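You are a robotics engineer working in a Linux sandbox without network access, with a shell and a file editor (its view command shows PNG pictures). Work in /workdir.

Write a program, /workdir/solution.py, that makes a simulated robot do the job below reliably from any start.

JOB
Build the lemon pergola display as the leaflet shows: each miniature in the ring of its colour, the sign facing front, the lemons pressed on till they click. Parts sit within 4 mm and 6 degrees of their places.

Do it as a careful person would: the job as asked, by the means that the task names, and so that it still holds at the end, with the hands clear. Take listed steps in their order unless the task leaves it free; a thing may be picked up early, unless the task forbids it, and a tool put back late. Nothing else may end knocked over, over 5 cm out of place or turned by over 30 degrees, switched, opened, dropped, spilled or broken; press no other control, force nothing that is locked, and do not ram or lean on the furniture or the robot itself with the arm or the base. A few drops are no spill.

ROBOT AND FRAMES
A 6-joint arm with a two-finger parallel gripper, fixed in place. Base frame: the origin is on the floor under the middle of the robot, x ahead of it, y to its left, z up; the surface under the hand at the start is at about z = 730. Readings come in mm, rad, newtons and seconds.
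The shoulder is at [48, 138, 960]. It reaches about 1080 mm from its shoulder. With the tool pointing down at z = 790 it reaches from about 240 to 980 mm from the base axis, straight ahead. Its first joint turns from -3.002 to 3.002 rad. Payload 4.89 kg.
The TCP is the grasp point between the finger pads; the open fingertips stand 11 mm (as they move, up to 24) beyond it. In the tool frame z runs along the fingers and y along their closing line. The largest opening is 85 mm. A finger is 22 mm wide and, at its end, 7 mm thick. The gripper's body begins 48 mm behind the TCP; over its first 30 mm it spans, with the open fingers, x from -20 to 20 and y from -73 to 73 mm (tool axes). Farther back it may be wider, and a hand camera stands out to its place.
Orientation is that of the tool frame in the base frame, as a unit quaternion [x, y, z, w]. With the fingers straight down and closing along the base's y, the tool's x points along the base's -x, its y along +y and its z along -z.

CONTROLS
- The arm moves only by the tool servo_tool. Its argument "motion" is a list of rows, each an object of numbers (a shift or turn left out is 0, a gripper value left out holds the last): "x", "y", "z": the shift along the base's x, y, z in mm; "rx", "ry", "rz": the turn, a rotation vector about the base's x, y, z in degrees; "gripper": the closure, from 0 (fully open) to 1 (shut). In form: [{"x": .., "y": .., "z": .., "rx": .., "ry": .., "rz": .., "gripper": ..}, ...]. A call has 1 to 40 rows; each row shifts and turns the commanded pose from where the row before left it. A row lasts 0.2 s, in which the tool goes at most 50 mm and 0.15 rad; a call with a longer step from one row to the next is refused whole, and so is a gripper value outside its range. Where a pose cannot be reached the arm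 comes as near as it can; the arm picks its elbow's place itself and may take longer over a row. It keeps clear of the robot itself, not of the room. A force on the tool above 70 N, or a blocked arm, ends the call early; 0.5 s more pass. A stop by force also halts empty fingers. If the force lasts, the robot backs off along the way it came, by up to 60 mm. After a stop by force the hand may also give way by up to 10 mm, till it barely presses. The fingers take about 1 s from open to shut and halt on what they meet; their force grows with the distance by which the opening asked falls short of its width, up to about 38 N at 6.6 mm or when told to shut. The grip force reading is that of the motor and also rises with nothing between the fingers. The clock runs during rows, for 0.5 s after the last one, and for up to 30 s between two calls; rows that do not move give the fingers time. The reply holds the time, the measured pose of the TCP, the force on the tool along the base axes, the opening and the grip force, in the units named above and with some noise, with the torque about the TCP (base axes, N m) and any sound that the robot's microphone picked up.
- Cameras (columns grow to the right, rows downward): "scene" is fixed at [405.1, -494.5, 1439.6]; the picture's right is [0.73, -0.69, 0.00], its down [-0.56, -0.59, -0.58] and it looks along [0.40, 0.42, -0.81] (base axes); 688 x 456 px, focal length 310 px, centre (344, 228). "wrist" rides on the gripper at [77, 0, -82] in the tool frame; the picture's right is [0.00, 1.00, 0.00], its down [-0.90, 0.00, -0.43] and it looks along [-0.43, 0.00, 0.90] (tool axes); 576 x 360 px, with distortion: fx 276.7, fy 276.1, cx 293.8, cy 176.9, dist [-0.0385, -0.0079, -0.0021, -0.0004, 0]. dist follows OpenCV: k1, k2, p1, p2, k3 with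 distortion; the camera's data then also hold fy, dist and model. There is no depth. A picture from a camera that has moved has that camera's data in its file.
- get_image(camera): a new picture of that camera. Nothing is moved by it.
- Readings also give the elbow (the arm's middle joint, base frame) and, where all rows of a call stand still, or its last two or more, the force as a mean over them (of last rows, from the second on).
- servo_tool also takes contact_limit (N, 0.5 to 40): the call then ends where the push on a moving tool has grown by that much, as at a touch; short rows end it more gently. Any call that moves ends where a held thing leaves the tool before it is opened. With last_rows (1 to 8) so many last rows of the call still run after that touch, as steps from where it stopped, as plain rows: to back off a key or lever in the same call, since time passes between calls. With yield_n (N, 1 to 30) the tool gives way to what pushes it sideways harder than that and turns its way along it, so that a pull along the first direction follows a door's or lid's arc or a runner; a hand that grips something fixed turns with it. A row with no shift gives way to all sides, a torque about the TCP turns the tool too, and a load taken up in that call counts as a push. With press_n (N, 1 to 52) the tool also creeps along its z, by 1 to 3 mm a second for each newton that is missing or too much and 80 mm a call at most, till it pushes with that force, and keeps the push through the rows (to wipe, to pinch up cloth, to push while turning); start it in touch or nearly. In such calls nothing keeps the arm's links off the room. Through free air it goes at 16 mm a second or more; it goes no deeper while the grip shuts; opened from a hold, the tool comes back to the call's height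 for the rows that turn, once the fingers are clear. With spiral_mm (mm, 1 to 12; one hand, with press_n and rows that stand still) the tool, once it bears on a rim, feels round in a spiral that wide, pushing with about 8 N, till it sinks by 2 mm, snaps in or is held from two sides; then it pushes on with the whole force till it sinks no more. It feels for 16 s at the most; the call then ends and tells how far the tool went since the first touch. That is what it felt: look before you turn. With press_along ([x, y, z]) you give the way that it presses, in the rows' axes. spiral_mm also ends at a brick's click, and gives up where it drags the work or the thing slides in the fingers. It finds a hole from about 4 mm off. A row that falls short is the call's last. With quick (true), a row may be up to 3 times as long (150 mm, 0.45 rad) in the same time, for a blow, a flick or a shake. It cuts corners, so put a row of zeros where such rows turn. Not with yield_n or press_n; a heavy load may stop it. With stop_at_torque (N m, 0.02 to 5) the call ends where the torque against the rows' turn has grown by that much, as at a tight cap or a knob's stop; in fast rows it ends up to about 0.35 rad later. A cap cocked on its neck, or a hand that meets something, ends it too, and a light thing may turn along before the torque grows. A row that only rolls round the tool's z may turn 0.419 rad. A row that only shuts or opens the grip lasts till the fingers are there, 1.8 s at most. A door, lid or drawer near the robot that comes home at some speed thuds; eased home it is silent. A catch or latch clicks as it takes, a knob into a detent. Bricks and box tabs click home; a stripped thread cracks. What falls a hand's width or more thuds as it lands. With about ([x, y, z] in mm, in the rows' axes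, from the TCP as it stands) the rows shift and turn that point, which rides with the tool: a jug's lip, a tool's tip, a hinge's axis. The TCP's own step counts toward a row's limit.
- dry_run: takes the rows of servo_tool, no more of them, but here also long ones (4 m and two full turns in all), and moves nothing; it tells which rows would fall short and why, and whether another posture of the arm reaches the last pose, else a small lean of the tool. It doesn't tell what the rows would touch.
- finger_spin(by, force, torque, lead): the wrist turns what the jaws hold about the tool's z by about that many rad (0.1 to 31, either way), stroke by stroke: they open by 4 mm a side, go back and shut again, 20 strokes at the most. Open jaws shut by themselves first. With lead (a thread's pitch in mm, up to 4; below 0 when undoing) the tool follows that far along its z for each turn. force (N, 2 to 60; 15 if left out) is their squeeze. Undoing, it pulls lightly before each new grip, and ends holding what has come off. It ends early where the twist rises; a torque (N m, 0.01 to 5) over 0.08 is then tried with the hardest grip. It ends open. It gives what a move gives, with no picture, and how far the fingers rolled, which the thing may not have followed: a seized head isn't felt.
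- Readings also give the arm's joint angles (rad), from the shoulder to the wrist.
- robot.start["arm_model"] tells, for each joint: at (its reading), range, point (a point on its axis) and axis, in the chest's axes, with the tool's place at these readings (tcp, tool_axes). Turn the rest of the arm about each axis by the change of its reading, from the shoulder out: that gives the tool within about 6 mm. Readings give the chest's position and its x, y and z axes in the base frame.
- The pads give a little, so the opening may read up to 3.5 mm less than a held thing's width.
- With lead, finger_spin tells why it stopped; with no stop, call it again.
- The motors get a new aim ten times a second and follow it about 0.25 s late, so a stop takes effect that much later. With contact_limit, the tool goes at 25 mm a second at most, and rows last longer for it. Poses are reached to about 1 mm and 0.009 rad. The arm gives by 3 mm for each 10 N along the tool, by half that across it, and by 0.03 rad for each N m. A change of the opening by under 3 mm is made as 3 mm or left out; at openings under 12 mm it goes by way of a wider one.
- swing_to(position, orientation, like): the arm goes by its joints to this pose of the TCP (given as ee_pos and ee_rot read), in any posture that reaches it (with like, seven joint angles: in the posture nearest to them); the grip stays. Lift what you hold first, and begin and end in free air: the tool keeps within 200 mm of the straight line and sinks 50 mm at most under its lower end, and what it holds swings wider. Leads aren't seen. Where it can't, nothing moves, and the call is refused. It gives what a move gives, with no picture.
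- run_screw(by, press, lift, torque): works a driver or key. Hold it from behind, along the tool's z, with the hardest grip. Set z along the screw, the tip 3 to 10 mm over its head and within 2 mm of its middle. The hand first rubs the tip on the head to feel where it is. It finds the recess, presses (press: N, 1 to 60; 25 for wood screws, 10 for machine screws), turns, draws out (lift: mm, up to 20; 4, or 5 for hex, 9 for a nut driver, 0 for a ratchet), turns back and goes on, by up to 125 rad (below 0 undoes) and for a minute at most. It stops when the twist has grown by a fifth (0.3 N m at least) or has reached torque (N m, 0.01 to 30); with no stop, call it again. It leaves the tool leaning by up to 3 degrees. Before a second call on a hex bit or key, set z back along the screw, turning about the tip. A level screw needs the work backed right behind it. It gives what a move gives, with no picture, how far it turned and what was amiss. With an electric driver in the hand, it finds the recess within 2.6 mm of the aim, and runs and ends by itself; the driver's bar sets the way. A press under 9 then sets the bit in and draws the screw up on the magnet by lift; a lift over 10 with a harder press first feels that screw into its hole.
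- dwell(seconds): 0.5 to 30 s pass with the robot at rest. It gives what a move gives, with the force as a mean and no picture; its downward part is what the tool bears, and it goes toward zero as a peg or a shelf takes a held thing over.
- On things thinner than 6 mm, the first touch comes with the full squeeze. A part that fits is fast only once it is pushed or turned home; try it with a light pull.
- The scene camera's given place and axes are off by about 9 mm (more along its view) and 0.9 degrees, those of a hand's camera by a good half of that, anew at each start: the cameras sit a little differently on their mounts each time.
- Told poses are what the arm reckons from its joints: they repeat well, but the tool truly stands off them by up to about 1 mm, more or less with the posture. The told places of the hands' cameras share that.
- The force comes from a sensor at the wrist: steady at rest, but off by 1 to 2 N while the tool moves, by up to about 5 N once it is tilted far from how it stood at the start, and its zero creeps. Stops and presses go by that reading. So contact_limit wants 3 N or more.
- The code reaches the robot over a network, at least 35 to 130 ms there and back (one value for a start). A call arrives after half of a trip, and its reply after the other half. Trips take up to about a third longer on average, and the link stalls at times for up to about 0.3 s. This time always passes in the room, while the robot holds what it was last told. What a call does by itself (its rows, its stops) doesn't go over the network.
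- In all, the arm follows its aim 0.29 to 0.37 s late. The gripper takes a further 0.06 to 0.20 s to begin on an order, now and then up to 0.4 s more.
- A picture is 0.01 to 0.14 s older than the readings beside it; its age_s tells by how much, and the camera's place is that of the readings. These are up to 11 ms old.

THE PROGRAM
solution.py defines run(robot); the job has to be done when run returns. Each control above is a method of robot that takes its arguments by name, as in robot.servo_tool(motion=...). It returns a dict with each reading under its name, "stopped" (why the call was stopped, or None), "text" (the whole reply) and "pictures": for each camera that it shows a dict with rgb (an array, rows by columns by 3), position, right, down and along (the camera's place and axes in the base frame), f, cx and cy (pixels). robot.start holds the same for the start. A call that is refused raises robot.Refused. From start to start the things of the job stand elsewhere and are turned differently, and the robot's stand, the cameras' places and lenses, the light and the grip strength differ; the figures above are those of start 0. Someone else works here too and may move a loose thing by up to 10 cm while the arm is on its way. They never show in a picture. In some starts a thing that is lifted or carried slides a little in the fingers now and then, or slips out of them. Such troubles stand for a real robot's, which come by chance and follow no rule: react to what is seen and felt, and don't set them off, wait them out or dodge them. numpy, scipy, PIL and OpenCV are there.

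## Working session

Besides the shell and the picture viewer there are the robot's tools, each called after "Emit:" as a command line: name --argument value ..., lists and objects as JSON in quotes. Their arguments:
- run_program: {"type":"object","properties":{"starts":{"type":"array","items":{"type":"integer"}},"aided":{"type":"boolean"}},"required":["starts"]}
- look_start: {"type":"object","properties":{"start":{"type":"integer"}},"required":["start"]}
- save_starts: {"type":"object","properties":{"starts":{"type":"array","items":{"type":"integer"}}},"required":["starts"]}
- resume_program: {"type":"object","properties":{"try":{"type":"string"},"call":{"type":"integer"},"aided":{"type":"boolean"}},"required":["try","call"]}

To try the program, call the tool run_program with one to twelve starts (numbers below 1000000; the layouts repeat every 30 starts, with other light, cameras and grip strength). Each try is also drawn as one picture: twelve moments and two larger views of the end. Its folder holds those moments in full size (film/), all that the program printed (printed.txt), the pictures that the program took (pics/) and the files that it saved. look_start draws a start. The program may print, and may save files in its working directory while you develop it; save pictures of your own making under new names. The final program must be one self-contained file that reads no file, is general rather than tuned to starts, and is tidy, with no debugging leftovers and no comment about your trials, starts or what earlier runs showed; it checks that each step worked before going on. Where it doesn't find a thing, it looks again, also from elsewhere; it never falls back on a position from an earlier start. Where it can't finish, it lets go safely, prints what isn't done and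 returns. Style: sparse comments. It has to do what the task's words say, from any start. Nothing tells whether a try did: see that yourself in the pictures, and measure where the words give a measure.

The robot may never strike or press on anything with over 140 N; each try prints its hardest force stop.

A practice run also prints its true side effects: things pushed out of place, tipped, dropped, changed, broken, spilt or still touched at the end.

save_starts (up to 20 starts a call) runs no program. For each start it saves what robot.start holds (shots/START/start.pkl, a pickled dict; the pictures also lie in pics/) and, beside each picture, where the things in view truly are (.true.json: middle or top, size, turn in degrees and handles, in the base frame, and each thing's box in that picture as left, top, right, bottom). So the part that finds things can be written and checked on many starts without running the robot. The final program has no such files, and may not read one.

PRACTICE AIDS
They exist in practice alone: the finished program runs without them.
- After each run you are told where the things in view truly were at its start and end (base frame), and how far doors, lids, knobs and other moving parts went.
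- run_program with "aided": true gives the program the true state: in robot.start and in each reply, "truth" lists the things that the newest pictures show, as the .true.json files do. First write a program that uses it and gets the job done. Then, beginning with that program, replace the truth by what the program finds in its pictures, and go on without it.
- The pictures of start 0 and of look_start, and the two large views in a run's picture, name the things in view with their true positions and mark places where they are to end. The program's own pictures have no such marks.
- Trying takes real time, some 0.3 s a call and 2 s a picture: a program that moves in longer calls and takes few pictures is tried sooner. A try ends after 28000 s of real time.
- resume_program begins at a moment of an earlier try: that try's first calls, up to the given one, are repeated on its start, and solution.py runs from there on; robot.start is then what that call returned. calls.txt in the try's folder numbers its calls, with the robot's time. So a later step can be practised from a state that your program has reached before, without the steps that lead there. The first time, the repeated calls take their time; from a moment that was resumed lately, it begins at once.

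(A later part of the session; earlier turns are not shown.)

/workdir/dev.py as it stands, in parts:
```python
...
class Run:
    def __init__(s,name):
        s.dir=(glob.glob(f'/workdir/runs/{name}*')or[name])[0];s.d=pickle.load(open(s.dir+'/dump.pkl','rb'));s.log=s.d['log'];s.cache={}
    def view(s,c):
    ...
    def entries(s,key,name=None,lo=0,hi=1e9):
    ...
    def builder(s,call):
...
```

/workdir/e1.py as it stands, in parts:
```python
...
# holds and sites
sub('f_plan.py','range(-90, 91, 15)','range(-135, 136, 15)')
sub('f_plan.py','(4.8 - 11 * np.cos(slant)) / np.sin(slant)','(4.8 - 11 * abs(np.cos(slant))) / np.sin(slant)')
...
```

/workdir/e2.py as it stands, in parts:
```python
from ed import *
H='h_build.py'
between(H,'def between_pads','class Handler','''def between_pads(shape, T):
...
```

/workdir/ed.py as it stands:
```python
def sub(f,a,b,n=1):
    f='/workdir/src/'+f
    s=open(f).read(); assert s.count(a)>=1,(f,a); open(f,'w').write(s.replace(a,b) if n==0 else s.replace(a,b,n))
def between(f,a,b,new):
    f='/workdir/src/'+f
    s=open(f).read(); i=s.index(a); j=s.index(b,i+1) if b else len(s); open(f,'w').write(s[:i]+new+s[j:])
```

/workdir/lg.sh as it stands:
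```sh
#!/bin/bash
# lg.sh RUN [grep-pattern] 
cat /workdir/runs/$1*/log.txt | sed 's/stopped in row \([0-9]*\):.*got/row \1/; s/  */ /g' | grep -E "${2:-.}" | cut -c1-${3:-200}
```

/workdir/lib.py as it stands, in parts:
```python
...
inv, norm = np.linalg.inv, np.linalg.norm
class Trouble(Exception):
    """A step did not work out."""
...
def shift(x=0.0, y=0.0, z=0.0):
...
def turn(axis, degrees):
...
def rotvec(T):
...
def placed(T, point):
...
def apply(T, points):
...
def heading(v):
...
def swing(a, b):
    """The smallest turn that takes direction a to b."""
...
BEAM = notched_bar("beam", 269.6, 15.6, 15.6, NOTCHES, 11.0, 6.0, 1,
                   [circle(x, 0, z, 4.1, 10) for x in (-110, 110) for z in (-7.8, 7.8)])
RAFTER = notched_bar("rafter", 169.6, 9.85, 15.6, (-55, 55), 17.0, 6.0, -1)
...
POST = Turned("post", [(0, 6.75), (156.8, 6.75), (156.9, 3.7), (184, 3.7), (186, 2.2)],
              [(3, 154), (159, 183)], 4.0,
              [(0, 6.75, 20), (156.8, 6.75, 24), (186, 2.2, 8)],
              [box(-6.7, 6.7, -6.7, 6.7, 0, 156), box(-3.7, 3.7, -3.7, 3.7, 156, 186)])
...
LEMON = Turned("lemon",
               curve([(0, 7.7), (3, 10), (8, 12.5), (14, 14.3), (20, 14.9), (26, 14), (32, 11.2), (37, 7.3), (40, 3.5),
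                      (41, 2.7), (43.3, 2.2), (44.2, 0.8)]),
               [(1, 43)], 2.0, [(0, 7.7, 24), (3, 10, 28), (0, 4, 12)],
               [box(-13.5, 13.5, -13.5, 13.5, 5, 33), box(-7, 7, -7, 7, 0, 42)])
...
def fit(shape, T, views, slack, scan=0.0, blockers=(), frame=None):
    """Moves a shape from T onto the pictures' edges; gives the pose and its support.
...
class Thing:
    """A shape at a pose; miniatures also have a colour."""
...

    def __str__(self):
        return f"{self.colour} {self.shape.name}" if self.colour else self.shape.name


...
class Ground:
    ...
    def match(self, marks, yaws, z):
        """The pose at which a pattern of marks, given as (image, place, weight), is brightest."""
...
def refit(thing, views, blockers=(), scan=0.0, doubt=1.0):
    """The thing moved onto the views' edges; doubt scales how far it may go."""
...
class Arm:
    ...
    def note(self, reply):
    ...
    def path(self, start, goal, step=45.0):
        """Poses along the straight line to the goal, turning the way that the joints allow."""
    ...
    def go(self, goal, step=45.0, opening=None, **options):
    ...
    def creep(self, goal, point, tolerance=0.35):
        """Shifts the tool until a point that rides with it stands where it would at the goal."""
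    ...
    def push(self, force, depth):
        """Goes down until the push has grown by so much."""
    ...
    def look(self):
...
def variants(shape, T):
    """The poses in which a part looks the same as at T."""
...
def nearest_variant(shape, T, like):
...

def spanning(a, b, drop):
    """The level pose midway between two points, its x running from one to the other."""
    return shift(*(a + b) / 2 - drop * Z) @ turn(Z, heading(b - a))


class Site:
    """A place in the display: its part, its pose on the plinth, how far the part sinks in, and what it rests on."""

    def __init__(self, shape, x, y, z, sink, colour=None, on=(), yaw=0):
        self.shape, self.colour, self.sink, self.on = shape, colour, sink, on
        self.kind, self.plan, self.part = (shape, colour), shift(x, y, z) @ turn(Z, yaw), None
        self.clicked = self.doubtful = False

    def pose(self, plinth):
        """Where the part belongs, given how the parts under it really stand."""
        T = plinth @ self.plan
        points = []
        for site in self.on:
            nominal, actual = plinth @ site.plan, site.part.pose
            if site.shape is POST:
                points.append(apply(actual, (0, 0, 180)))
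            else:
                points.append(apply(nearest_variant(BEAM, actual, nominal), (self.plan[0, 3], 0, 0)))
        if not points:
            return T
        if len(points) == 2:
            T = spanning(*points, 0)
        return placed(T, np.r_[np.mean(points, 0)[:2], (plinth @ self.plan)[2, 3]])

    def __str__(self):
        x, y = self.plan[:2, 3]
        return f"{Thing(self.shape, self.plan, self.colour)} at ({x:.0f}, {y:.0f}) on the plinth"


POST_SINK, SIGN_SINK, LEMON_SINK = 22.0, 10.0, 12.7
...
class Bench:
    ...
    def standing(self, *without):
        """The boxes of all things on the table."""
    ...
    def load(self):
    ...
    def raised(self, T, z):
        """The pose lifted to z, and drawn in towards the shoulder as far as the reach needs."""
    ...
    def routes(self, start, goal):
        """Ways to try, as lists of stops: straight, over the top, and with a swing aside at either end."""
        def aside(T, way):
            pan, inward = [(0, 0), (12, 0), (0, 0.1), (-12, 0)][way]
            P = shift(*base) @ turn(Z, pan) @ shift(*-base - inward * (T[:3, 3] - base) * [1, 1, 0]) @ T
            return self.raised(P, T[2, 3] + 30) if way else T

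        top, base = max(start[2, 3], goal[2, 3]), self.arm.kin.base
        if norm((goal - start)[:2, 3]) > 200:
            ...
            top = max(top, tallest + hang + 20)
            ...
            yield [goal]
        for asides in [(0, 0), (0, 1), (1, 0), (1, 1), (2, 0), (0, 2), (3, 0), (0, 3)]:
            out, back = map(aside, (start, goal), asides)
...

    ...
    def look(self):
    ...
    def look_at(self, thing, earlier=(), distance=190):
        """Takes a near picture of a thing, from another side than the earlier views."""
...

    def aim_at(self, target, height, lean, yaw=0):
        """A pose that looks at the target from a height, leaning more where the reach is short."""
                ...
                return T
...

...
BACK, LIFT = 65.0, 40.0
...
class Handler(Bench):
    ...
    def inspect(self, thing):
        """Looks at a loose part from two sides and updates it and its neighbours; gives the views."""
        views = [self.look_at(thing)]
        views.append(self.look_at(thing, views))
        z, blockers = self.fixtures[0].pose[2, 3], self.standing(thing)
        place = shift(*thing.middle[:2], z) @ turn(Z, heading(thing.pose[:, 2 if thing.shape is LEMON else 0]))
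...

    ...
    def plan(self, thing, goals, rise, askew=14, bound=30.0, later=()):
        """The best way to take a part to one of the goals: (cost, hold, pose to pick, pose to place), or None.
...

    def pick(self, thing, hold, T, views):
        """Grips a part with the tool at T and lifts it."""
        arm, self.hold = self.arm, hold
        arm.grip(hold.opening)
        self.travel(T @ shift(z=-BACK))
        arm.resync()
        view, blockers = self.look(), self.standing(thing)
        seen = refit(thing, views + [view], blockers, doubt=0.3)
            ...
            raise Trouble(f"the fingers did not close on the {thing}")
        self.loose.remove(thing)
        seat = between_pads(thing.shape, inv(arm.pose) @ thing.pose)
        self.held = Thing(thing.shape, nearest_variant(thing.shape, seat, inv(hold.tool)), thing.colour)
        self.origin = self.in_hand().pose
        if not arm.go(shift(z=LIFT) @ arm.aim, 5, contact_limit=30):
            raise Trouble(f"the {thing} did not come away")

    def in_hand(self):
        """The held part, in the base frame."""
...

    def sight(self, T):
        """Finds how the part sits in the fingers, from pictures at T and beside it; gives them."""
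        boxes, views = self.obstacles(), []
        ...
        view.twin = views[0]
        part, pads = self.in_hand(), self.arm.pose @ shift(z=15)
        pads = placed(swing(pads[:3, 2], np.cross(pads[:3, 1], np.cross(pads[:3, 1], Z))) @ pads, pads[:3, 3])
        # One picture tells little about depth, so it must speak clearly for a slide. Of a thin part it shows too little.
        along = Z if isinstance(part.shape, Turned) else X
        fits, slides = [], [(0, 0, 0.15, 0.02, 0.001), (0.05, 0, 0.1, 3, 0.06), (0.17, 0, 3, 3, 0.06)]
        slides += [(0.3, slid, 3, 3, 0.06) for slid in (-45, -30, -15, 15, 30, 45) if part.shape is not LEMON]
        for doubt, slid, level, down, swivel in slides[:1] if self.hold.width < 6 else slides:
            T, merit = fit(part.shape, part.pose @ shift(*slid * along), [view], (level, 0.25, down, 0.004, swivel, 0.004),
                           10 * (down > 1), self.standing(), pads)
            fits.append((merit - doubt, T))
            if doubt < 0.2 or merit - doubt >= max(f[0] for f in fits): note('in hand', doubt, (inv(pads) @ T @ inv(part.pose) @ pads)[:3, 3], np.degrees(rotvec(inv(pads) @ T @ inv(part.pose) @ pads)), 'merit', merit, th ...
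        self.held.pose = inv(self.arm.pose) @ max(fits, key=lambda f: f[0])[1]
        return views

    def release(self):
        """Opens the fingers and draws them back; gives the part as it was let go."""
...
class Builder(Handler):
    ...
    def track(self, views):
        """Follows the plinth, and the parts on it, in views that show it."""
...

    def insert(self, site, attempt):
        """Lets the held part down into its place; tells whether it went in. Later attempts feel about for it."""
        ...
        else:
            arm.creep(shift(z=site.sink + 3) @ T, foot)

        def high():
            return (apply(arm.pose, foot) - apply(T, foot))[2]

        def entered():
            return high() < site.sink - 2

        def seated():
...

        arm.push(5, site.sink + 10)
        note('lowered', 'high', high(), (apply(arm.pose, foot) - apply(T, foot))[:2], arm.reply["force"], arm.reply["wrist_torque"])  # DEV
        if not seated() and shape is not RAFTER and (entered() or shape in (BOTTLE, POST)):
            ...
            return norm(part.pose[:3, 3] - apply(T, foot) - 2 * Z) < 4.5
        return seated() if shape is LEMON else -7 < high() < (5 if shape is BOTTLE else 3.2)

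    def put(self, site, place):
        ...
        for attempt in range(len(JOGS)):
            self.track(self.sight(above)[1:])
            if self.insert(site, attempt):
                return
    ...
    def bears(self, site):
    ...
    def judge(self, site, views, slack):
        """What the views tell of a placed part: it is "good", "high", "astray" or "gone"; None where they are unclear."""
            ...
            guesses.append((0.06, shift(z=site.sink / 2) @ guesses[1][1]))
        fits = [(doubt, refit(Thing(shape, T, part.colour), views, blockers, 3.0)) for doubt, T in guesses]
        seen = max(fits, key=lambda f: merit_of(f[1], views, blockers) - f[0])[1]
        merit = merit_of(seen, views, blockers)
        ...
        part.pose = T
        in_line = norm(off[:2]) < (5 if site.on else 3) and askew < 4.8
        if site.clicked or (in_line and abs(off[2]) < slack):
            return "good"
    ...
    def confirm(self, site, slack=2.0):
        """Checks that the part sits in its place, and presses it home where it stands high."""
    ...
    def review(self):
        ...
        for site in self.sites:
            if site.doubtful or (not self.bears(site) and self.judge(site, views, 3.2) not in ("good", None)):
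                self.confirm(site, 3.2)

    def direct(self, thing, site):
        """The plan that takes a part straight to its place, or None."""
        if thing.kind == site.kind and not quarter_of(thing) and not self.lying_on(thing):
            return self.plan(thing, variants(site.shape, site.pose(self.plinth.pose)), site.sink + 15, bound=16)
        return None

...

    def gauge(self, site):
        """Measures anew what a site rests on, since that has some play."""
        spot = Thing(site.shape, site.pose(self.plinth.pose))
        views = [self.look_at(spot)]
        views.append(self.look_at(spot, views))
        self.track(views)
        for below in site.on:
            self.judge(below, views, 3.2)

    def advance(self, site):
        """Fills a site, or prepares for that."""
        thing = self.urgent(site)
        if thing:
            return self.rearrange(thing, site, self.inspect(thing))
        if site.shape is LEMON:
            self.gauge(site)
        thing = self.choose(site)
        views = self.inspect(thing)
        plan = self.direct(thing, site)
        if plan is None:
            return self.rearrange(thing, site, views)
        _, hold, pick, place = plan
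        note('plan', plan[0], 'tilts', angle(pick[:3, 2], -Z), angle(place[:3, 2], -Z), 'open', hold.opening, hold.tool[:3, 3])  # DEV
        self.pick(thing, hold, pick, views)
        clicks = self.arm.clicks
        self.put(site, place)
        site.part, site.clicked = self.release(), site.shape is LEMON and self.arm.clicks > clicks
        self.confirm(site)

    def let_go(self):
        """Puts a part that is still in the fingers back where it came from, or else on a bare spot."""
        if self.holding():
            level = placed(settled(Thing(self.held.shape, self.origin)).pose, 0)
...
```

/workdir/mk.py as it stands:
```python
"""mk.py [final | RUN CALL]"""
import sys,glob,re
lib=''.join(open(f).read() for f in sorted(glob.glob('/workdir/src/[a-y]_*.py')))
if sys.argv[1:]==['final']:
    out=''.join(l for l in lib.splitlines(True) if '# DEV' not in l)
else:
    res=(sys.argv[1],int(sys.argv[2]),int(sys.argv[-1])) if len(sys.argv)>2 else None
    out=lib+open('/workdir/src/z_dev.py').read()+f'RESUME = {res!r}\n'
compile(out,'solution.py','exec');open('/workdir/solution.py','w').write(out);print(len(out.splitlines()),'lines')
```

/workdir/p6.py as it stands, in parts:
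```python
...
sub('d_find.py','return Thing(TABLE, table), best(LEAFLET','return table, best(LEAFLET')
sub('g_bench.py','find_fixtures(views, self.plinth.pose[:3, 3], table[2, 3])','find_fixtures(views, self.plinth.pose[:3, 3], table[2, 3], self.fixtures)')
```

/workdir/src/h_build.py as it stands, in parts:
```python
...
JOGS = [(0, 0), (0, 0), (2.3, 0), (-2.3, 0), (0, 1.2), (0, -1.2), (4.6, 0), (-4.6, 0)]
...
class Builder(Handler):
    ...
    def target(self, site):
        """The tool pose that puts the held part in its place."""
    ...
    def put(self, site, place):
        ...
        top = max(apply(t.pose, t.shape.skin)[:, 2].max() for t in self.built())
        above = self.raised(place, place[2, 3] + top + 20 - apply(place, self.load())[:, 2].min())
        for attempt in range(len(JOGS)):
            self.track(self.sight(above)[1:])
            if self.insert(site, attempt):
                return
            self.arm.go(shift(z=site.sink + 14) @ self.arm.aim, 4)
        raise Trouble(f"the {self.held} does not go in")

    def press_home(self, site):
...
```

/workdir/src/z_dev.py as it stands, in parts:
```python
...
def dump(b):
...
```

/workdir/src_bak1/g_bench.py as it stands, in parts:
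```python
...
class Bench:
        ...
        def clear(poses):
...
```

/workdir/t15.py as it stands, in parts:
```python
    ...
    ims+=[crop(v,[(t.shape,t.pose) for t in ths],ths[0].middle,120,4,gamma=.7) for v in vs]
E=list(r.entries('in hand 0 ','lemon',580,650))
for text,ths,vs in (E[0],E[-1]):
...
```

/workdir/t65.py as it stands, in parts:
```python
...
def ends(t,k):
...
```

View /workdir/tmp/a.png

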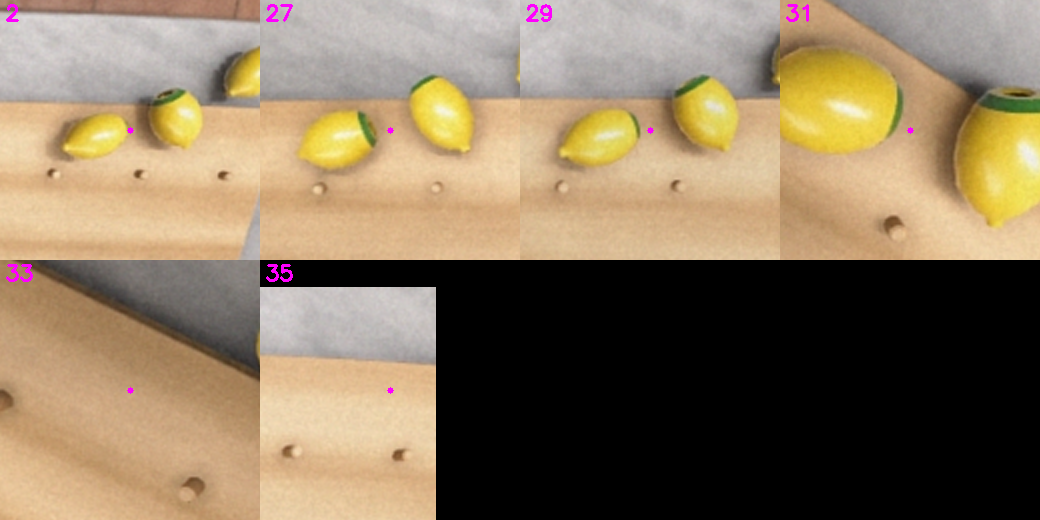

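```bash
cd /workdir && cat > t68.py <<'E'
import glob,re,os,numpy as np
np.set_printoptions(suppress=True,precision=2,linewidth=200)
rows={'beam':[],'rafter':[]};ends=[]
for d in sorted(glob.glob('runs/0[2-9]*')):
    if not os.path.exists(d+'/log.txt'): continue
    L=[l.replace('[',' ').replace(']',' ').split() for l in open(d+'/log.txt') if re.match(r' *\d+ +\d',l)]
    kind=None
    for i,l in enumerate(L):
        if l[2]=='inspect': kind=l[3];fits={};first=True;plan=None
        if l[2]=='plan': plan=l
        if l[2:4]==['in','hand'] and kind in rows and len(l)>12: fits.setdefault(l[4],[float(x) for x in l[5:11]]+[float(l[12])])
        if l[2]=='lowered' and kind in rows and first and plan and len(fits)>=2:
            first=False;f=fits.get('0.17') or list(fits.values())[-1]
            rows[kind].append((d[5:],f[0],f[2],f[4],f[6],f[6]-list(fits.values())[0][6],float(l[4]),float(plan[6])))
        if l[2]=='stage' and l[3] in rows and float(l[-1])>810:
            nxt=[m for m in L[i+1:i+40] if m[2] in('inspect','TROUBLE') or m[2:4]==['set','down']][:2]
            if len(nxt)==2 and nxt[0][2]=='set': ends.append((d[5:],l[3],l[7],nxt[0][4],nxt[1][-1]))
for k,R in rows.items():
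    A=np.array([r[1:] for r in R]);print(k,len(A));print(np.quantile(A,[.05,.25,.5,.75,.95],axis=0))
    print([r for r in R if r[6]>3.2])
print(ends)
E
python3 t68.py
```

```text
beam 77
[[-0.32 -1.6  -0.12  0.64  0.01 -0.4   0.  ]
 [ 0.   -1.    0.2   0.7   0.03  0.08  0.  ]
 [ 0.3  -0.6   0.3   0.75  0.07  0.38  0.  ]
 [ 0.6  -0.4   0.5   0.79  0.12  0.9  15.  ]
 [ 1.12  0.78  1.32  0.84  0.26 15.95 45.  ]]
[('022_start0', 0.3, -0.9, 0.1, 0.73, 0.05999999999999994, 18.45, 0.0), ('028_start18', 0.4, -0.4, 0.2, 0.74, 0.030000000000000027, 18.9, 0.0), ('032_start25', 6.8, 1.1, 1.8, 0.41, 0.13999999999999996, 26.87, 30.0), ('035_start22', 0.4, -0.4, -0.4, 0.8, 0.0, 29.12, 45.0), ('047_start47', 0.3, -0.6, 0.2, 0.85, 0.04999999999999993, 15.33, 15.0)]
rafter 167
[[-0.4  -2.2  -4.64  0.62 -0.02 -1.2   0.  ]
 [-0.   -1.3  -2.25  0.68  0.01 -0.43  0.  ]
 [ 0.5  -0.6  -1.4   0.73  0.04 -0.1   0.  ]
 [ 0.9   0.   -0.1   0.76  0.09  1.08  0.  ]
 [ 2.04  1.14  1.17  0.79  0.21  5.05 15.  ]]
[('020_start2', 4.4, -2.0, -1.9, 0.77, 0.09999999999999998, 6.87, 0.0), ('020_start2', 4.0, -1.7, -2.6, 0.74, 0.13, 6.57, 0.0), ('020_start8', 2.7, -2.4, -1.9, 0.79, 0.10999999999999999, 8.82, 0.0), ('020_start8', 2.1, -3.0, -1.8, 0.79, 0.21000000000000008, 8.4, 0.0), ('020_start8', 1.5, -1.2, -1.8, 0.8, 0.12, 8.24, 0.0), ('021_start3', 0.8, -2.5, -1.8, 0.74, 0.06999999999999995, 3.24, 0.0), ('025_start10', 0.0, -1.2, -0.5, 0.54, 0.010000000000000009, 5.11, 0.0), ('028_start21', 0.6, -0.2, -2.7, 0.67, 0.010000000000000009, 7.02, 0.0), ('047_start55', 1.2, -0.5, 0.3, 0.74, 0.17000000000000004, 4.41, 0.0), ('047_start55', -0.2, -0.6, 1.2, 0.75, 0.0, 3.36, 0.0), ('047_start55', 0.2, -0.4, 0.1, 0.72, 0.010000000000000009, 3.72, 0.0), ('047_start55', -0.2, 0.0, -0.7, 0.76, 0.020000000000000018, 3.74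, 0.0), ('047_start55', 0.5, 0.4, -0.1, 0.66, -0.020000000000000018, 3.24, 0.0), ('047_start55', -0.1, 2.4, 3.5, 0.77, 0.26, 3.8, 0.0), ('047_start55', 1.1, 0.2, -0.2, 0.71, 0.07999999999999996, 3.36, 0.0), ('047_start55', -0.1, -0.6, 0.3, 0.7, 0.010000000000000009, 4.03, 0.0), ('047_start55', 0.3, -0.2, 0.5, 0.76, 0.020000000000000018, 4.91, 0.0), ('047_start55', 1.3, -0.2, -0.5, 0.71, 0.20999999999999996, 4.71, 0.0), ('047_start55', -0.1, -0.5, 0.3, 0.74, -0.010000000000000009, 4.2, 0.0), ('047_start55', -0.2, 0.1, 0.5, 0.73, -0.020000000000000018, 11.03, 0.0), ('047_start55', -0.1, -0.0, 0.6, 0.72, -0.020000000000000018, 4.88, 0.0), ('047_start55', -0.2, 2.7, 0.1, 0.69, -0.020000000000000018, 4.35, 0.0), ('047_start55', -0.0, 1.9, -0.1, 0.79, 0.030000000000000027, 5.25, 0.0), ('047_start55', -0.2, 0.8, -0.1, 0.76, -0.040000000000000036, 4.53, 0.0)]
[('020_start8', 'rafter', '68.00', '1.63', '0.66'), ('021_start3', 'rafter', '68.00', '1.02', '0.83'), ('024_start6', 'rafter', '60.00', '1.09', '0.77'), ('024_start6', 'rafter', '60.00', '1.00', '0.60'), ('025_start13', 'beam', '60.00', '0.10', '0.78'), ('025_start14', 'beam', '60.00', '-0.58', '0.75'), ('027_start13', 'beam', '60.00', '0.78', '0.69'), ('027_start14', 'beam', '60.00', '0.95', '0.69'), ('027_start15', 'rafter', '60.00', '0.55', '0.68'), ('028_start21', 'beam', '60.00', '0.90', '0.71'), ('032_start25', 'beam', '60.00', '-0.02', '0.79'), ('032_start26', 'rafter', '45.00', '0.13', '0.73'), ('035_start22', 'beam', '75.00', '0.03', '0.74'), ('047_start47', 'beam', '75.00', '-1.10', '0.42'), ('047_start55', 'beam', '60.00', '0.61', '0.02'), ('047_start55', 'beam', '75.00', '1.08', '0.78'), ('047_start56', 'rafter', '45.00', '-0.46', '0.77')]
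```

```bash
cd /workdir && cat > e4.py <<'E'
from ed import *
between('f_plan.py','''    def pose(self, plinth):''','''    def __str__(self):
        x, y = self.plan''','''    def bearings(self, plinth):
        """The points on which the part rests: where they are, and where they should be."""
        pairs = []
        for site in self.on:
            nominal, actual, point = plinth @ site.plan, site.part.pose, (0, 0, 180)
            if site.shape is BEAM:
                actual, point = nearest_variant(BEAM, actual, nominal), (self.plan[0, 3], 0, 0)
            pairs.append((apply(actual, point), apply(nominal, point)))
        return np.swapaxes(pairs, 0, 1)

    def pose(self, plinth):
        """Where the part belongs, given how the parts under it really stand."""
        T = plinth @ self.plan
        if not self.on:
            return T
        points = self.bearings(plinth)[0]
        R = turn(Z, heading(points[1] - points[0])) if len(points) == 2 else T
        return placed(R, np.r_[points.mean(0)[:2], T[2, 3]])

    def leaning(self, plinth):
        """The site under this one whose part stands too far out of line, or None."""
        actual, nominal = self.bearings(plinth)[..., :2]
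        leans, spread = norm(actual - nominal, axis=1), norm(actual[-1] - actual[0]) - norm(nominal[-1] - nominal[0])
        play = 2.2 if self.shape is BEAM else 1.3
        return self.on[leans.argmax()] if abs(spread) > play or leans.max() > play + 1.3 else None

''')
between('f_plan.py','''def spanning(a, b, drop):''','''class Site:''','')
sub('h_build.py','''    def pick(self, thing, hold, T, views):
        """Grips a part with the tool at T and lifts it."""''','''    def seize(self, thing, hold, T, views):
        """Grips a part with the tool at T."""''')
sub('h_build.py','''        self.loose.remove(thing)
        seat =''','''        seat =''')
sub('h_build.py','''        self.origin = self.in_hand().pose
        if not arm.go(shift(z=LIFT) @ arm.aim, 5, contact_limit=30):''','''
    def pick(self, thing, hold, T, views):
        """Grips a loose part with the tool at T and lifts it."""
        self.seize(thing, hold, T, views)
        self.loose.remove(thing)
        self.origin = self.in_hand().pose
        if not self.arm.go(shift(z=LIFT) @ self.arm.aim, 5, contact_limit=30):''')
sub('h_build.py','''    def sight(self, T):
        """Finds how the part sits in the fingers, from pictures at T and beside it; gives them."""''','''    def fit_in_hand(self, view, level, down, swivel, start=np.eye(4)):
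        """The held part's pose in a view and its support, if it may have slid and swivelled between the pads."""
        part, pads = self.in_hand(), self.arm.pose @ shift(z=15)
        pads = placed(swing(pads[:3, 2], np.cross(pads[:3, 1], np.cross(pads[:3, 1], Z))) @ pads, pads[:3, 3])
        return fit(part.shape, part.pose @ start, [view], (level, 0.25, down, 0.004, swivel, 0.004), 10 * (down > 1),
                   self.standing(), pads)

    def sight(self, T):
        """Finds how the part sits in the fingers, from pictures at T and beside it; gives the support for that."""''')
between('h_build.py','''        part, pads = self.in_hand(), self.arm.pose @ shift(z=15)
        pads = placed(swing(pads[:3, 2], np.cross(pads[:3, 1], np.cross(pads[:3, 1], Z))) @ pads, pads[:3, 3])
        # One picture''','''    def release(self):''','''        # One picture tells little about depth, so it must speak clearly for a slide. Of a thin part it shows too little.
        along = Z if isinstance(self.held.shape, Turned) else X
        fits, slides = [], [(0, 0, 0.15, 0.02, 0.001), (0.05, 0, 0.1, 3, 0.06), (0.17, 0, 3, 3, 0.06)]
        slides += [(0.3, slid, 3, 3, 0.06) for slid in (-45, -30, -15, 15, 30, 45) if self.held.shape is not LEMON]
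        for doubt, slid, *slack in slides[:1] if self.hold.width < 6 else slides:
            T, merit = self.fit_in_hand(view, *slack, shift(*slid * along))
            fits.append((merit - doubt, merit, T))
            part, pads = self.in_hand(), self.arm.pose @ shift(z=15)  # DEV
            if doubt < 0.2 or merit - doubt >= max(f[0] for f in fits): note('in hand', doubt, (inv(pads) @ T @ inv(part.pose) @ pads)[:3, 3], np.degrees(rotvec(inv(pads) @ T @ inv(part.pose) @ pads)), 'merit', merit, things=[Thing(part.shape, T), part], views=views)  # DEV
        self.held.pose = inv(self.arm.pose) @ max(fits, key=lambda f: f[0])[2]
        return max(f[1] for f in fits)

''')
sub('h_build.py','''    def insert(self, site, attempt):''','''    def thread(self):
        """Lowers a beam just over the tips of its pins; tells whether it took both, as else it swivels in the fingers."""
        def seat(view):
            return inv(view.tool) @ self.fit_in_hand(view, 0.1, 3, 0.06)[0]

        before = seat(self.look())
        free = self.arm.push(5, 8)
        swivel = np.degrees(rotvec(seat(self.look()) @ inv(before))[1])
        note('threaded', free, swivel, self.arm.reply["force"], 10 * np.array(self.arm.reply["wrist_torque"]))  # DEV
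        return free and abs(swivel) < 1.1

    def insert(self, site, attempt):''')
sub('h_build.py','''            arm.creep(shift(z=site.sink + 3) @ T, foot)

''','''            arm.creep(shift(z=site.sink + 3) @ T, foot)
        if shape is BEAM and not self.thread():
            return False

''')
sub('h_build.py','''            return high() < site.sink - 2
''','''            return high() < (12 if shape is BEAM else site.sink - 2)
''')
sub('h_build.py','''        arm.push(5, site.sink + 10)
''','''        arm.push(5, high() + 8)
''')
sub('h_build.py','''else -7 < high() <''','''else -5 < high() <''')
sub('h_build.py','''            self.track(self.sight(above)[1:])
''','''            if self.sight(above) < 0.48 and site.shape is BEAM:
                raise Trouble("the beam has slid in the fingers")
            self.track([self.view])
''')
sub('h_build.py','''        fits = [(doubt, refit(Thing(shape, T, part.colour), views, blockers, 3.0)) for doubt, T in guesses]
''','''        if shape in (POST, BEAM):
            foot = placed(nominal, apply(self.plinth.pose, (*site.plan[:2, 3], -POST_SINK)))
            guesses += [(0.05, foot @ turn(X, lean) @ inv(foot) @ nominal) for lean in (-2.2, 2.2)]
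            guesses += [(0.05, nominal @ shift(x)) for x in (-5, 5)]
        fits = [(doubt, refit(Thing(shape, T, part.colour), views, blockers, 3.0)) for doubt, T in guesses]
''')
sub('h_build.py','''        in_line = norm(off[:2]) < (5 if site.on else 3) and askew < 4.8
''','''        cocked = shape is RAFTER and off[2] + 55 * abs(T[2, 0]) > slack + 1.3
        in_line = norm(off[:2]) < (5 if site.on else 3) and askew < 4.8 and not cocked
''')
sub('h_build.py','''            if site.doubtful or (not self.bears(site) and self.judge(site, views, 3.2) not in ("good", None)):
                self.confirm(site, 3.2)
''','''            if site.doubtful or (not self.bears(site) and self.judge(site, views, 3.2) not in ("good", None)):
                self.confirm(site, 3.2)
            elif site.shape is BEAM:
                self.judge(site, views, 3.2)
        for site in self.sites:
            if site.shape is LEMON and site.leaning(self.plinth.pose):
                self.true_up(site)
''')
between('h_build.py','''    def gauge(self, site):''','''    def advance(self, site):''','''    def gauge(self, site):
        """Measures anew what a site rests on, since that has some play; gives the views of each part."""
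        seen, views = {}, None
        for below in site.on:
            if below.shape is POST or not views:
                views = self.look_twice(below.part if below.shape is POST else Thing(site.shape, site.pose(self.plinth.pose)))
                self.track(views)
            seen[below] = views
            if self.judge(below, views, 3.2) in ("gone", "high"):
                self.confirm(below, 3.2)
            if not below.part:
                raise Trouble(f"the {below} has come loose")
        return seen

    def true_up(self, site):
        """Measures the posts or beams under a site, and draws one that leans back into line."""
        for turns_left in (2, 1, 0):
            views = self.gauge(site)
            below = site.leaning(self.plinth.pose)
            note('gauge', (inv(self.plinth.pose)[:2, :3] @ np.subtract(*site.bearings(self.plinth.pose)).T).T.ravel(), 'STRAIGHTEN' if below else '')  # DEV
            plan = below and turns_left and self.plan(below.part, variants(below.shape, below.part.pose), 10, 0, 12)
            if not plan:
                return
            self.seize(below.part, plan[1], plan[2], views[below])
            goal = nearest_variant(below.shape, self.plinth.pose @ below.plan, self.in_hand().pose) @ inv(self.held.pose)
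            goal[2, 3] = self.arm.pose[2, 3]
            self.arm.go(goal, 1.5, contact_limit=8)
            self.arm.creep(goal, 15 * Z)
            note('straightened', self.arm.reply['stopped'], self.arm.reply['force'])  # DEV
            below.part = self.release()

''')
sub('h_build.py','''        if site.shape is LEMON:
            self.gauge(site)
''','''        if site.on:
            self.true_up(site)
''')
sub('h_build.py','''        views = [self.look_at(thing)]
        views.append(self.look_at(thing, views))
        z, blockers''','''        views = self.look_twice(thing)
        z, blockers''')
sub('g_bench.py','''    def aim_at(self, target''','''    def look_twice(self, thing):
        first = self.look_at(thing)
        return [first, self.look_at(thing, [first])]

    def aim_at(self, target''')
between('g_bench.py','''        top, base = max(start[2, 3], goal[2, 3]), self.arm.kin.base''','''        for asides in [(0, 0)''','''        def clear(T):
            """The height at which the tool and its load pass over all loose parts, wherever these may be by now."""
            hang = 25 if self.held is None else T[2, 3] - apply(T, self.load())[:, 2].min()
            return max(apply(t.pose, t.shape.skin)[:, 2].max() for t in [*self.loose, *self.fixtures[2:]]) + hang + 20

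        base, length = self.arm.kin.base, norm((goal - start)[:2, 3])
        top = max(start[2, 3], goal[2, 3], clear(start) * (length > 200))
        if top < min(start[2, 3], goal[2, 3]) + 60 or length <= 200:
            yield [goal]
        elif self.held and max(start[2, 3], clear(start)) < goal[2, 3] - 60:
            # A load is carried no higher than it has to be.
            line = self.arm.path(start, goal, 30)
            for short in (120, 190, 260):
                if short < length - 60:
                    T = min(line, key=lambda P: abs(norm((goal - P)[:2, 3]) - short))
                    foot = placed(T, np.r_[T[:2, 3], max(start[2, 3], clear(T) + 8)])
                    yield [self.raised(start, clear(start) + 8), foot, self.raised(foot, top + 10), goal]
''')
sub('g_bench.py','''            line = self.arm.path(start, goal, 30)
''','''            direct = self.arm.path(start, goal, 30)
''')
sub('g_bench.py','T = min(line, key','T = min(direct, key')
sub('g_bench.py','straight, over the top, and with','straight, low, over the top, and with')
E
python3 e4.py && python3 mk.py && cat > t69.py <<'E'
from dev import *
import os
R=[]
for d in sorted(glob.glob('runs/0[2-9]*')):
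    if not os.path.exists(d+'/dump.pkl') or '047_start55' in d: continue
    D=pickle.load(open(d+'/dump.pkl','rb'))
    for text,ths,_ in D['log']:
        if 'measure rafter' in text and float(text.split()[-1])>.42:
            z=float(text.replace(']',' ').split()[6]);R.append((round(z+55*abs(ths[0][1][2,0]),1),z,d[5:],text.split()[0]))
print(len(R),[(float(a),b,c,e) for a,b,c,e in sorted(R)[-12:]])
# swivel noise and judge on the leaning beam
for n in ('047_start47','047_start29','047_start41','047_start56'):
    r=Run(n)
    for text,ths,vs in r.entries('in hand 0 ','beam'):
        c=int(text.split()[0]);b=r.builder(max(k for k in r.d['ck'] if k<c))
        if c+2 not in r.d['shots']: continue
        b.held=Thing(BEAM,inv(vs[1].tool)@ths[1].pose);out=[]
        for v in (vs[0],vs[1],r.view(c+2)):
            b.arm.pose=v.tool;T,m=b.fit_in_hand(v,.1,3,.06);out.append(np.degrees(rotvec(inv(v.tool)@T@inv(b.held.pose))[1]))
        print(n,c,np.array(out))
import lib
lib.note=lambda *a,**k: print(*a)
r=Run('047_start55');b=r.builder(487)
for c in ((485,487),(519,521)):
    b=r.builder(487);t0=time.time();print(b.judge(b.sites[10],[r.view(k) for k in c],3.2),b.sites[12].leaning(b.plinth.pose),time.time()-t0)
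E
python3 t69.py
```

```text
2291 lines
258 [(1.0, 0.7, '020_start2', '619'), (1.0, 0.9, '035_start22', '628'), (1.2, 1.1, '035_start22', '628'), (1.2, 1.1, '035_start22', '628'), (1.3, 1.1, '035_start22', '628'), (4.5, 4.2, '020_start2', '491'), (4.6, 4.5, '020_start2', '426'), (5.0, 5.0, '020_start8', '423'), (5.1, 4.9, '020_start2', '412'), (5.5, 2.9, '020_start8', '463'), (5.6, 3.0, '020_start8', '475'), (5.6, 3.0, '020_start8', '489')]
047_start47 313 [0.44 0.15 0.35]
047_start47 339 [0.23 0.13 0.17]
047_start47 352 [6.64 6.61 6.54]
047_start47 362 [10.17 10.22 10.05]
047_start47 371 [-0.28 -0.32 -0.39]
047_start47 385 [ 0.   -3.42 -3.65]
047_start47 399 [-5.09 -9.88 -3.95]
047_start47 411 [-6.23 -6.57 -4.94]
047_start47 421 [-4.7  -4.37 -6.  ]
047_start29 359 [0.43 0.87 0.57]
047_start29 385 [-0.1  -0.43 -0.48]
047_start41 345 [0.09 0.03 0.33]
047_start41 371 [1.76 1.89 1.8 ]
047_start56 316 [0.42 0.27 0.42]
047_start56 340 [0.9  0.21 0.15]
measure beam [ 0.04  7.96 -0.75] 2.5468532982715653 merit 0.7932809073167172
astray beam at (0, -55) on the plinth 0.7747085094451904
measure beam [ 0.18  7.73 -0.8 ] 2.6808484834812867 merit 0.766506315215509
astray beam at (0, -55) on the plinth 0.7096195220947266
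```

```bash
cd /workdir && cat > e4.py <<'E'
from ed import *
sub('h_build.py','''        above = self.raised(place, place[2, 3] + top + 20 - apply(place, self.load())[:, 2].min())
        for attempt in range(len(JOGS)):
''','''        for attempt in range(len(JOGS)):
            above = self.raised(place, place[2, 3] + top + 20 - apply(place, self.load())[:, 2].min())
''')
sub('h_build.py','''            self.arm.go(shift(z=site.sink + 14) @ self.arm.aim, 4)
''','''            self.arm.go(shift(z=site.sink + 14) @ self.arm.aim, 4)
            place = self.target(site)
''')
E
python3 e4.py; cat exp3.py; python3 mk.py 047_start55 487
```

```text
_adv=Builder.advance
class Done(Exception): pass
def _advance(self, site):
    if sum(bool(s.part) for s in self.sites) >= UPTO: raise Done()
    _adv(self, site)
Builder.advance=_advance
_bld=Builder.build
def _build2(self):
    try: _bld(self)
    except Done: pass
Builder.build=_build2
2292 lines
```

Emit:
resume_program --try "047_start55" --call 487

```text
start 55: the program ran to its end; ended at 1406 s after 294 calls; force stops 0; side effects: none; picture: runs/048_start55/film.png
truly, at the start (base frame, mm): tiled pergola plinth middle [605.0, -33.0, 744.0], turned 156.0 degrees; chestnut post middle [681.0, 380.0, 831.0], turned -89.0 degrees; chestnut post middle [682.0, 312.0, 831.0], turned -89.0 degrees; chestnut post middle [682.0, 244.0, 831.0], turned -89.0 degrees; chestnut post middle [683.0, 176.0, 831.0], turned -89.0 degrees; notched beam middle [798.0, -408.0, 738.0], turned 88.0 degrees; notched beam middle [706.0, -383.0, 754.0], turned -94.0 degrees; pergola rafter middle [602.0, -221.0, 744.0], turned -107.0 degrees; pergola rafter middle [568.0, -309.0, 754.0], turned -94.0 degrees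; pergola rafter middle [545.0, -367.0, 754.0], turned 87.0 degrees; pergola rafter middle [562.0, -409.0, 754.0], turned -94.0 degrees; lemon display miniature middle [587.0, 220.0, 789.0], turned -76.0 degrees; melon display miniature middle [586.0, 391.0, 789.0], turned -109.0 degrees; pistachio display miniature middle [588.0, 163.0, 789.0], turned -65.0 degrees; aniseed display miniature middle [587.0, 277.0, 789.0], turned -87.0 degrees; berry display miniature middle [586.0, 334.0, 789.0], turned -98.0 degrees
truly, at the end (base frame, mm): tiled pergola plinth middle [605.0, -33.0, 744.0], turned 156.0 degrees; chestnut post middle [728.0, -27.0, 829.0], turned -129.0 degrees; chestnut post middle [481.0, -39.0, 829.0], turned -113.0 degrees; chestnut post middle [527.0, 62.0, 829.0], turned -97.0 degrees; notched beam middle [582.0, -84.0, 901.0], turned 156.0 degrees; notched beam middle [628.0, 17.0, 901.0], turned -24.0 degrees; pergola rafter middle [539.0, -4.0, 905.0], turned -24.0 degrees; pergola rafter middle [671.0, -63.0, 905.0], turned -24.0 degrees; pergola rafter middle [627.0, -43.0, 905.0], turned 156.0 degrees; pergola rafter middle [583.0, -24.0, 905.0], turned 156.0 degrees; lemon display miniature middle [682.0, -72.0, 801.0], turned -100.0 degrees; melon display miniature middle [642.0, -54.0, 801.0], turned -149.0 degrees; pistachio display miniature middle [602.0, -37.0, 801.0], turned -96.0 degrees; aniseed display miniature middle [563.0, -21.0, 801.0], turned -111.0 degrees; berry display miniature middle [524.0, -2.0, 801.0], turned -137.0 degrees; pergola sign middle [629.0, 22.0, 769.0], turned 156.0 degrees
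All parts are placed.
calls 781 cpu 62
```

```bash
cd /workdir && ./lg.sh 048 'gauge|straight|TROUB|lowered|snap|tight|STOP|measure lem' 120 | awk '{$2="";print}' | head -50; python3 mk.py 047_start47 325 && cat exp3.py >> solution.py && echo "UPTO=13" >> solution.py
```

```text
493  gauge [-0.7 7.3 -0.4 0.6] STRAIGHTEN
503  straightened None [0.3 0.8 0.9]
509  gauge [-0.2 -0.3 -1.0 0.8]
530  lowered high -0.59 [-0.4 -0.0] [0.4 0.7 1.5] [-0.0 0.0 0.0]
539  gauge [0.9 0.5 0.4 -0.0]
560  lowered high -0.23 [0.2 0.1] [0.4 0.5 1.4] [-0.1 0.1 0.0]
569  gauge [0.6 0.0 0.6 -0.1]
587  lowered high -0.00 [0.6 -0.3] [0.2 1.0 1.5] [-0.1 0.1 0.0]
596  gauge [0.5 -0.3 0.3 -0.6]
617  lowered high -1.47 [-0.0 0.1] [0.5 1.0 2.0] [-0.2 0.1 -0.0]
626  gauge [0.7 0.2]
647  lowered high 2.45 [0.6 -0.6] [0.6 0.9 3.3] [-0.1 0.0 0.0]
649  SOUND heard: snap
654  measure lemon [0.2 -0.6 -0.1] 0.94 merit 0.71
658  gauge [-1.0 0.0]
679  lowered high 1.80 [0.5 0.3] [-1.4 -0.4 5.9] [0.1 0.3 0.0]
680  SOUND heard: snap
685  measure lemon [-0.0 -0.8 -0.6] 0.70 merit 0.67
689  gauge [1.0 0.8]
710  lowered high 1.10 [-0.8 0.1] [-2.0 -0.2 5.8] [0.1 0.4 -0.0]
711  SOUND heard: snap
716  measure lemon [-0.4 -0.1 -1.3] 1.66 merit 0.64
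720  gauge [0.8 -1.2]
744  gauge [0.8 -1.1]
765  lowered high 1.33 [-0.2 0.3] [-1.4 -1.3 3.2] [-0.0 0.1 -0.1]
766  SOUND heard: snap
771  measure lemon [0.6 -0.3 -0.0] 1.14 merit 0.66
780  measure lemon [-0.5 -2.0 -0.1] 1.37 merit 0.71
780  measure lemon [0.0 -1.3 0.9] 0.46 merit 0.75
780  measure lemon [-0.3 -1.2 -0.3] 1.17 merit 0.72
780  measure lemon [0.4 0.5 0.6] 1.20 merit 0.77
2292 lines
```

Emit:
resume_program --try "047_start47" --call 325

```text
start 47: the program ran to its end; ended at 739 s after 64 calls; force stops 0; side effects: none; picture: runs/049_start47/film.png
truly, at the start (base frame, mm): tiled pergola plinth middle [635.0, -55.0, 744.0], turned 98.0 degrees; chestnut post middle [788.0, 374.0, 831.0], turned -92.0 degrees; chestnut post middle [785.0, 306.0, 831.0], turned -92.0 degrees; chestnut post middle [783.0, 238.0, 831.0], turned -92.0 degrees; chestnut post middle [780.0, 170.0, 831.0], turned -92.0 degrees; notched beam middle [921.0, -406.0, 743.0], turned 40.0 degrees; notched beam middle [794.0, -388.0, 754.0], turned -93.0 degrees; pergola rafter middle [657.0, -267.0, 754.0], turned -93.0 degrees; pergola rafter middle [655.0, -316.0, 754.0], turned -93.0 degrees; pergola rafter middle [607.0, -445.0, 746.0], turned 89.0 degrees; pergola rafter middle [643.0, -381.0, 754.0], turned 69.0 degrees; lemon display miniature middle [687.0, 219.0, 789.0], turned -79.0 degrees; melon display miniature middle [693.0, 390.0, 789.0], turned -112.0 degrees; pistachio display miniature middle [685.0, 162.0, 789.0], turned -68.0 degrees; aniseed display miniature middle [689.0, 276.0, 789.0], turned -90.0 degrees; berry display miniature middle [691.0, 333.0, 789.0], turned -101.0 degrees
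truly, at the end (base frame, mm): tiled pergola plinth middle [635.0, -55.0, 744.0], turned 99.0 degrees; chestnut post middle [705.0, -155.0, 829.0], turned -128.0 degrees; chestnut post middle [673.0, 62.0, 829.0], turned -113.0 degrees; chestnut post middle [564.0, 46.0, 829.0], turned -114.0 degrees; chestnut post middle [597.0, -172.0, 829.0], turned -129.0 degrees; notched beam middle [581.0, -64.0, 901.0], turned -82.0 degrees; notched beam middle [689.0, -46.0, 901.0], turned -81.0 degrees; pergola rafter middle [646.0, -126.0, 905.0], turned -81.0 degrees; pergola rafter middle [655.0, -317.0, 754.0], turned -93.0 degrees; pergola rafter middle [607.0, -445.0, 746.0], turned 89.0 degrees; pergola rafter middle [643.0, -381.0, 754.0], turned 69.0 degrees; lemon display miniature middle [643.0, -141.0, 801.0], turned -116.0 degrees; melon display miniature middle [636.0, -98.0, 801.0], turned -178.0 degrees; pistachio display miniature middle [630.0, -55.0, 801.0], turned -105.0 degrees; aniseed display miniature middle [624.0, -13.0, 801.0], turned -142.0 degrees; berry display miniature middle [617.0, 30.0, 801.0], turned -153.0 degrees
Not placed: 3 x rafter, 4 x lemon; a part would not stay in its place.
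calls 389 cpu 14
```

```bash
cd /workdir && ./lg.sh 049 'gauge|straight|TROUB|lowered|snap|tight|STOP|measure|thread' 120 | awk '{$2="";print}' | head -30; python3 mk.py
```

```text
331  measure post [-0.4 0.1 -0.5] 0.09 merit 0.95
335  measure post [0.1 0.1 0.0] 0.20 merit 0.96
335  gauge [-0.3 0.1 0.4 0.2]
355  threaded True -0.00 [0.9 -0.1 0.5] [0.4 0.8 0.2]
356  lowered high -0.45 [0.2 -0.6] [0.7 0.1 1.5] [-0.0 0.1 0.0]
361  measure beam [-0.7 0.0 -0.3] 0.43 merit 0.83
365  measure beam [0.8 -0.4 -0.4] 0.59 merit 0.81
365  measure beam [-0.5 -0.0 -0.3] 0.34 merit 0.71
365  gauge [0.8 -0.6 -0.5 0.1]
383  lowered high -0.10 [0.2 -0.2] [0.7 -0.9 1.8] [0.1 0.1 0.1]
388  measure rafter [-0.1 -0.6 -0.2] 1.19 merit 0.80
2292 lines
```

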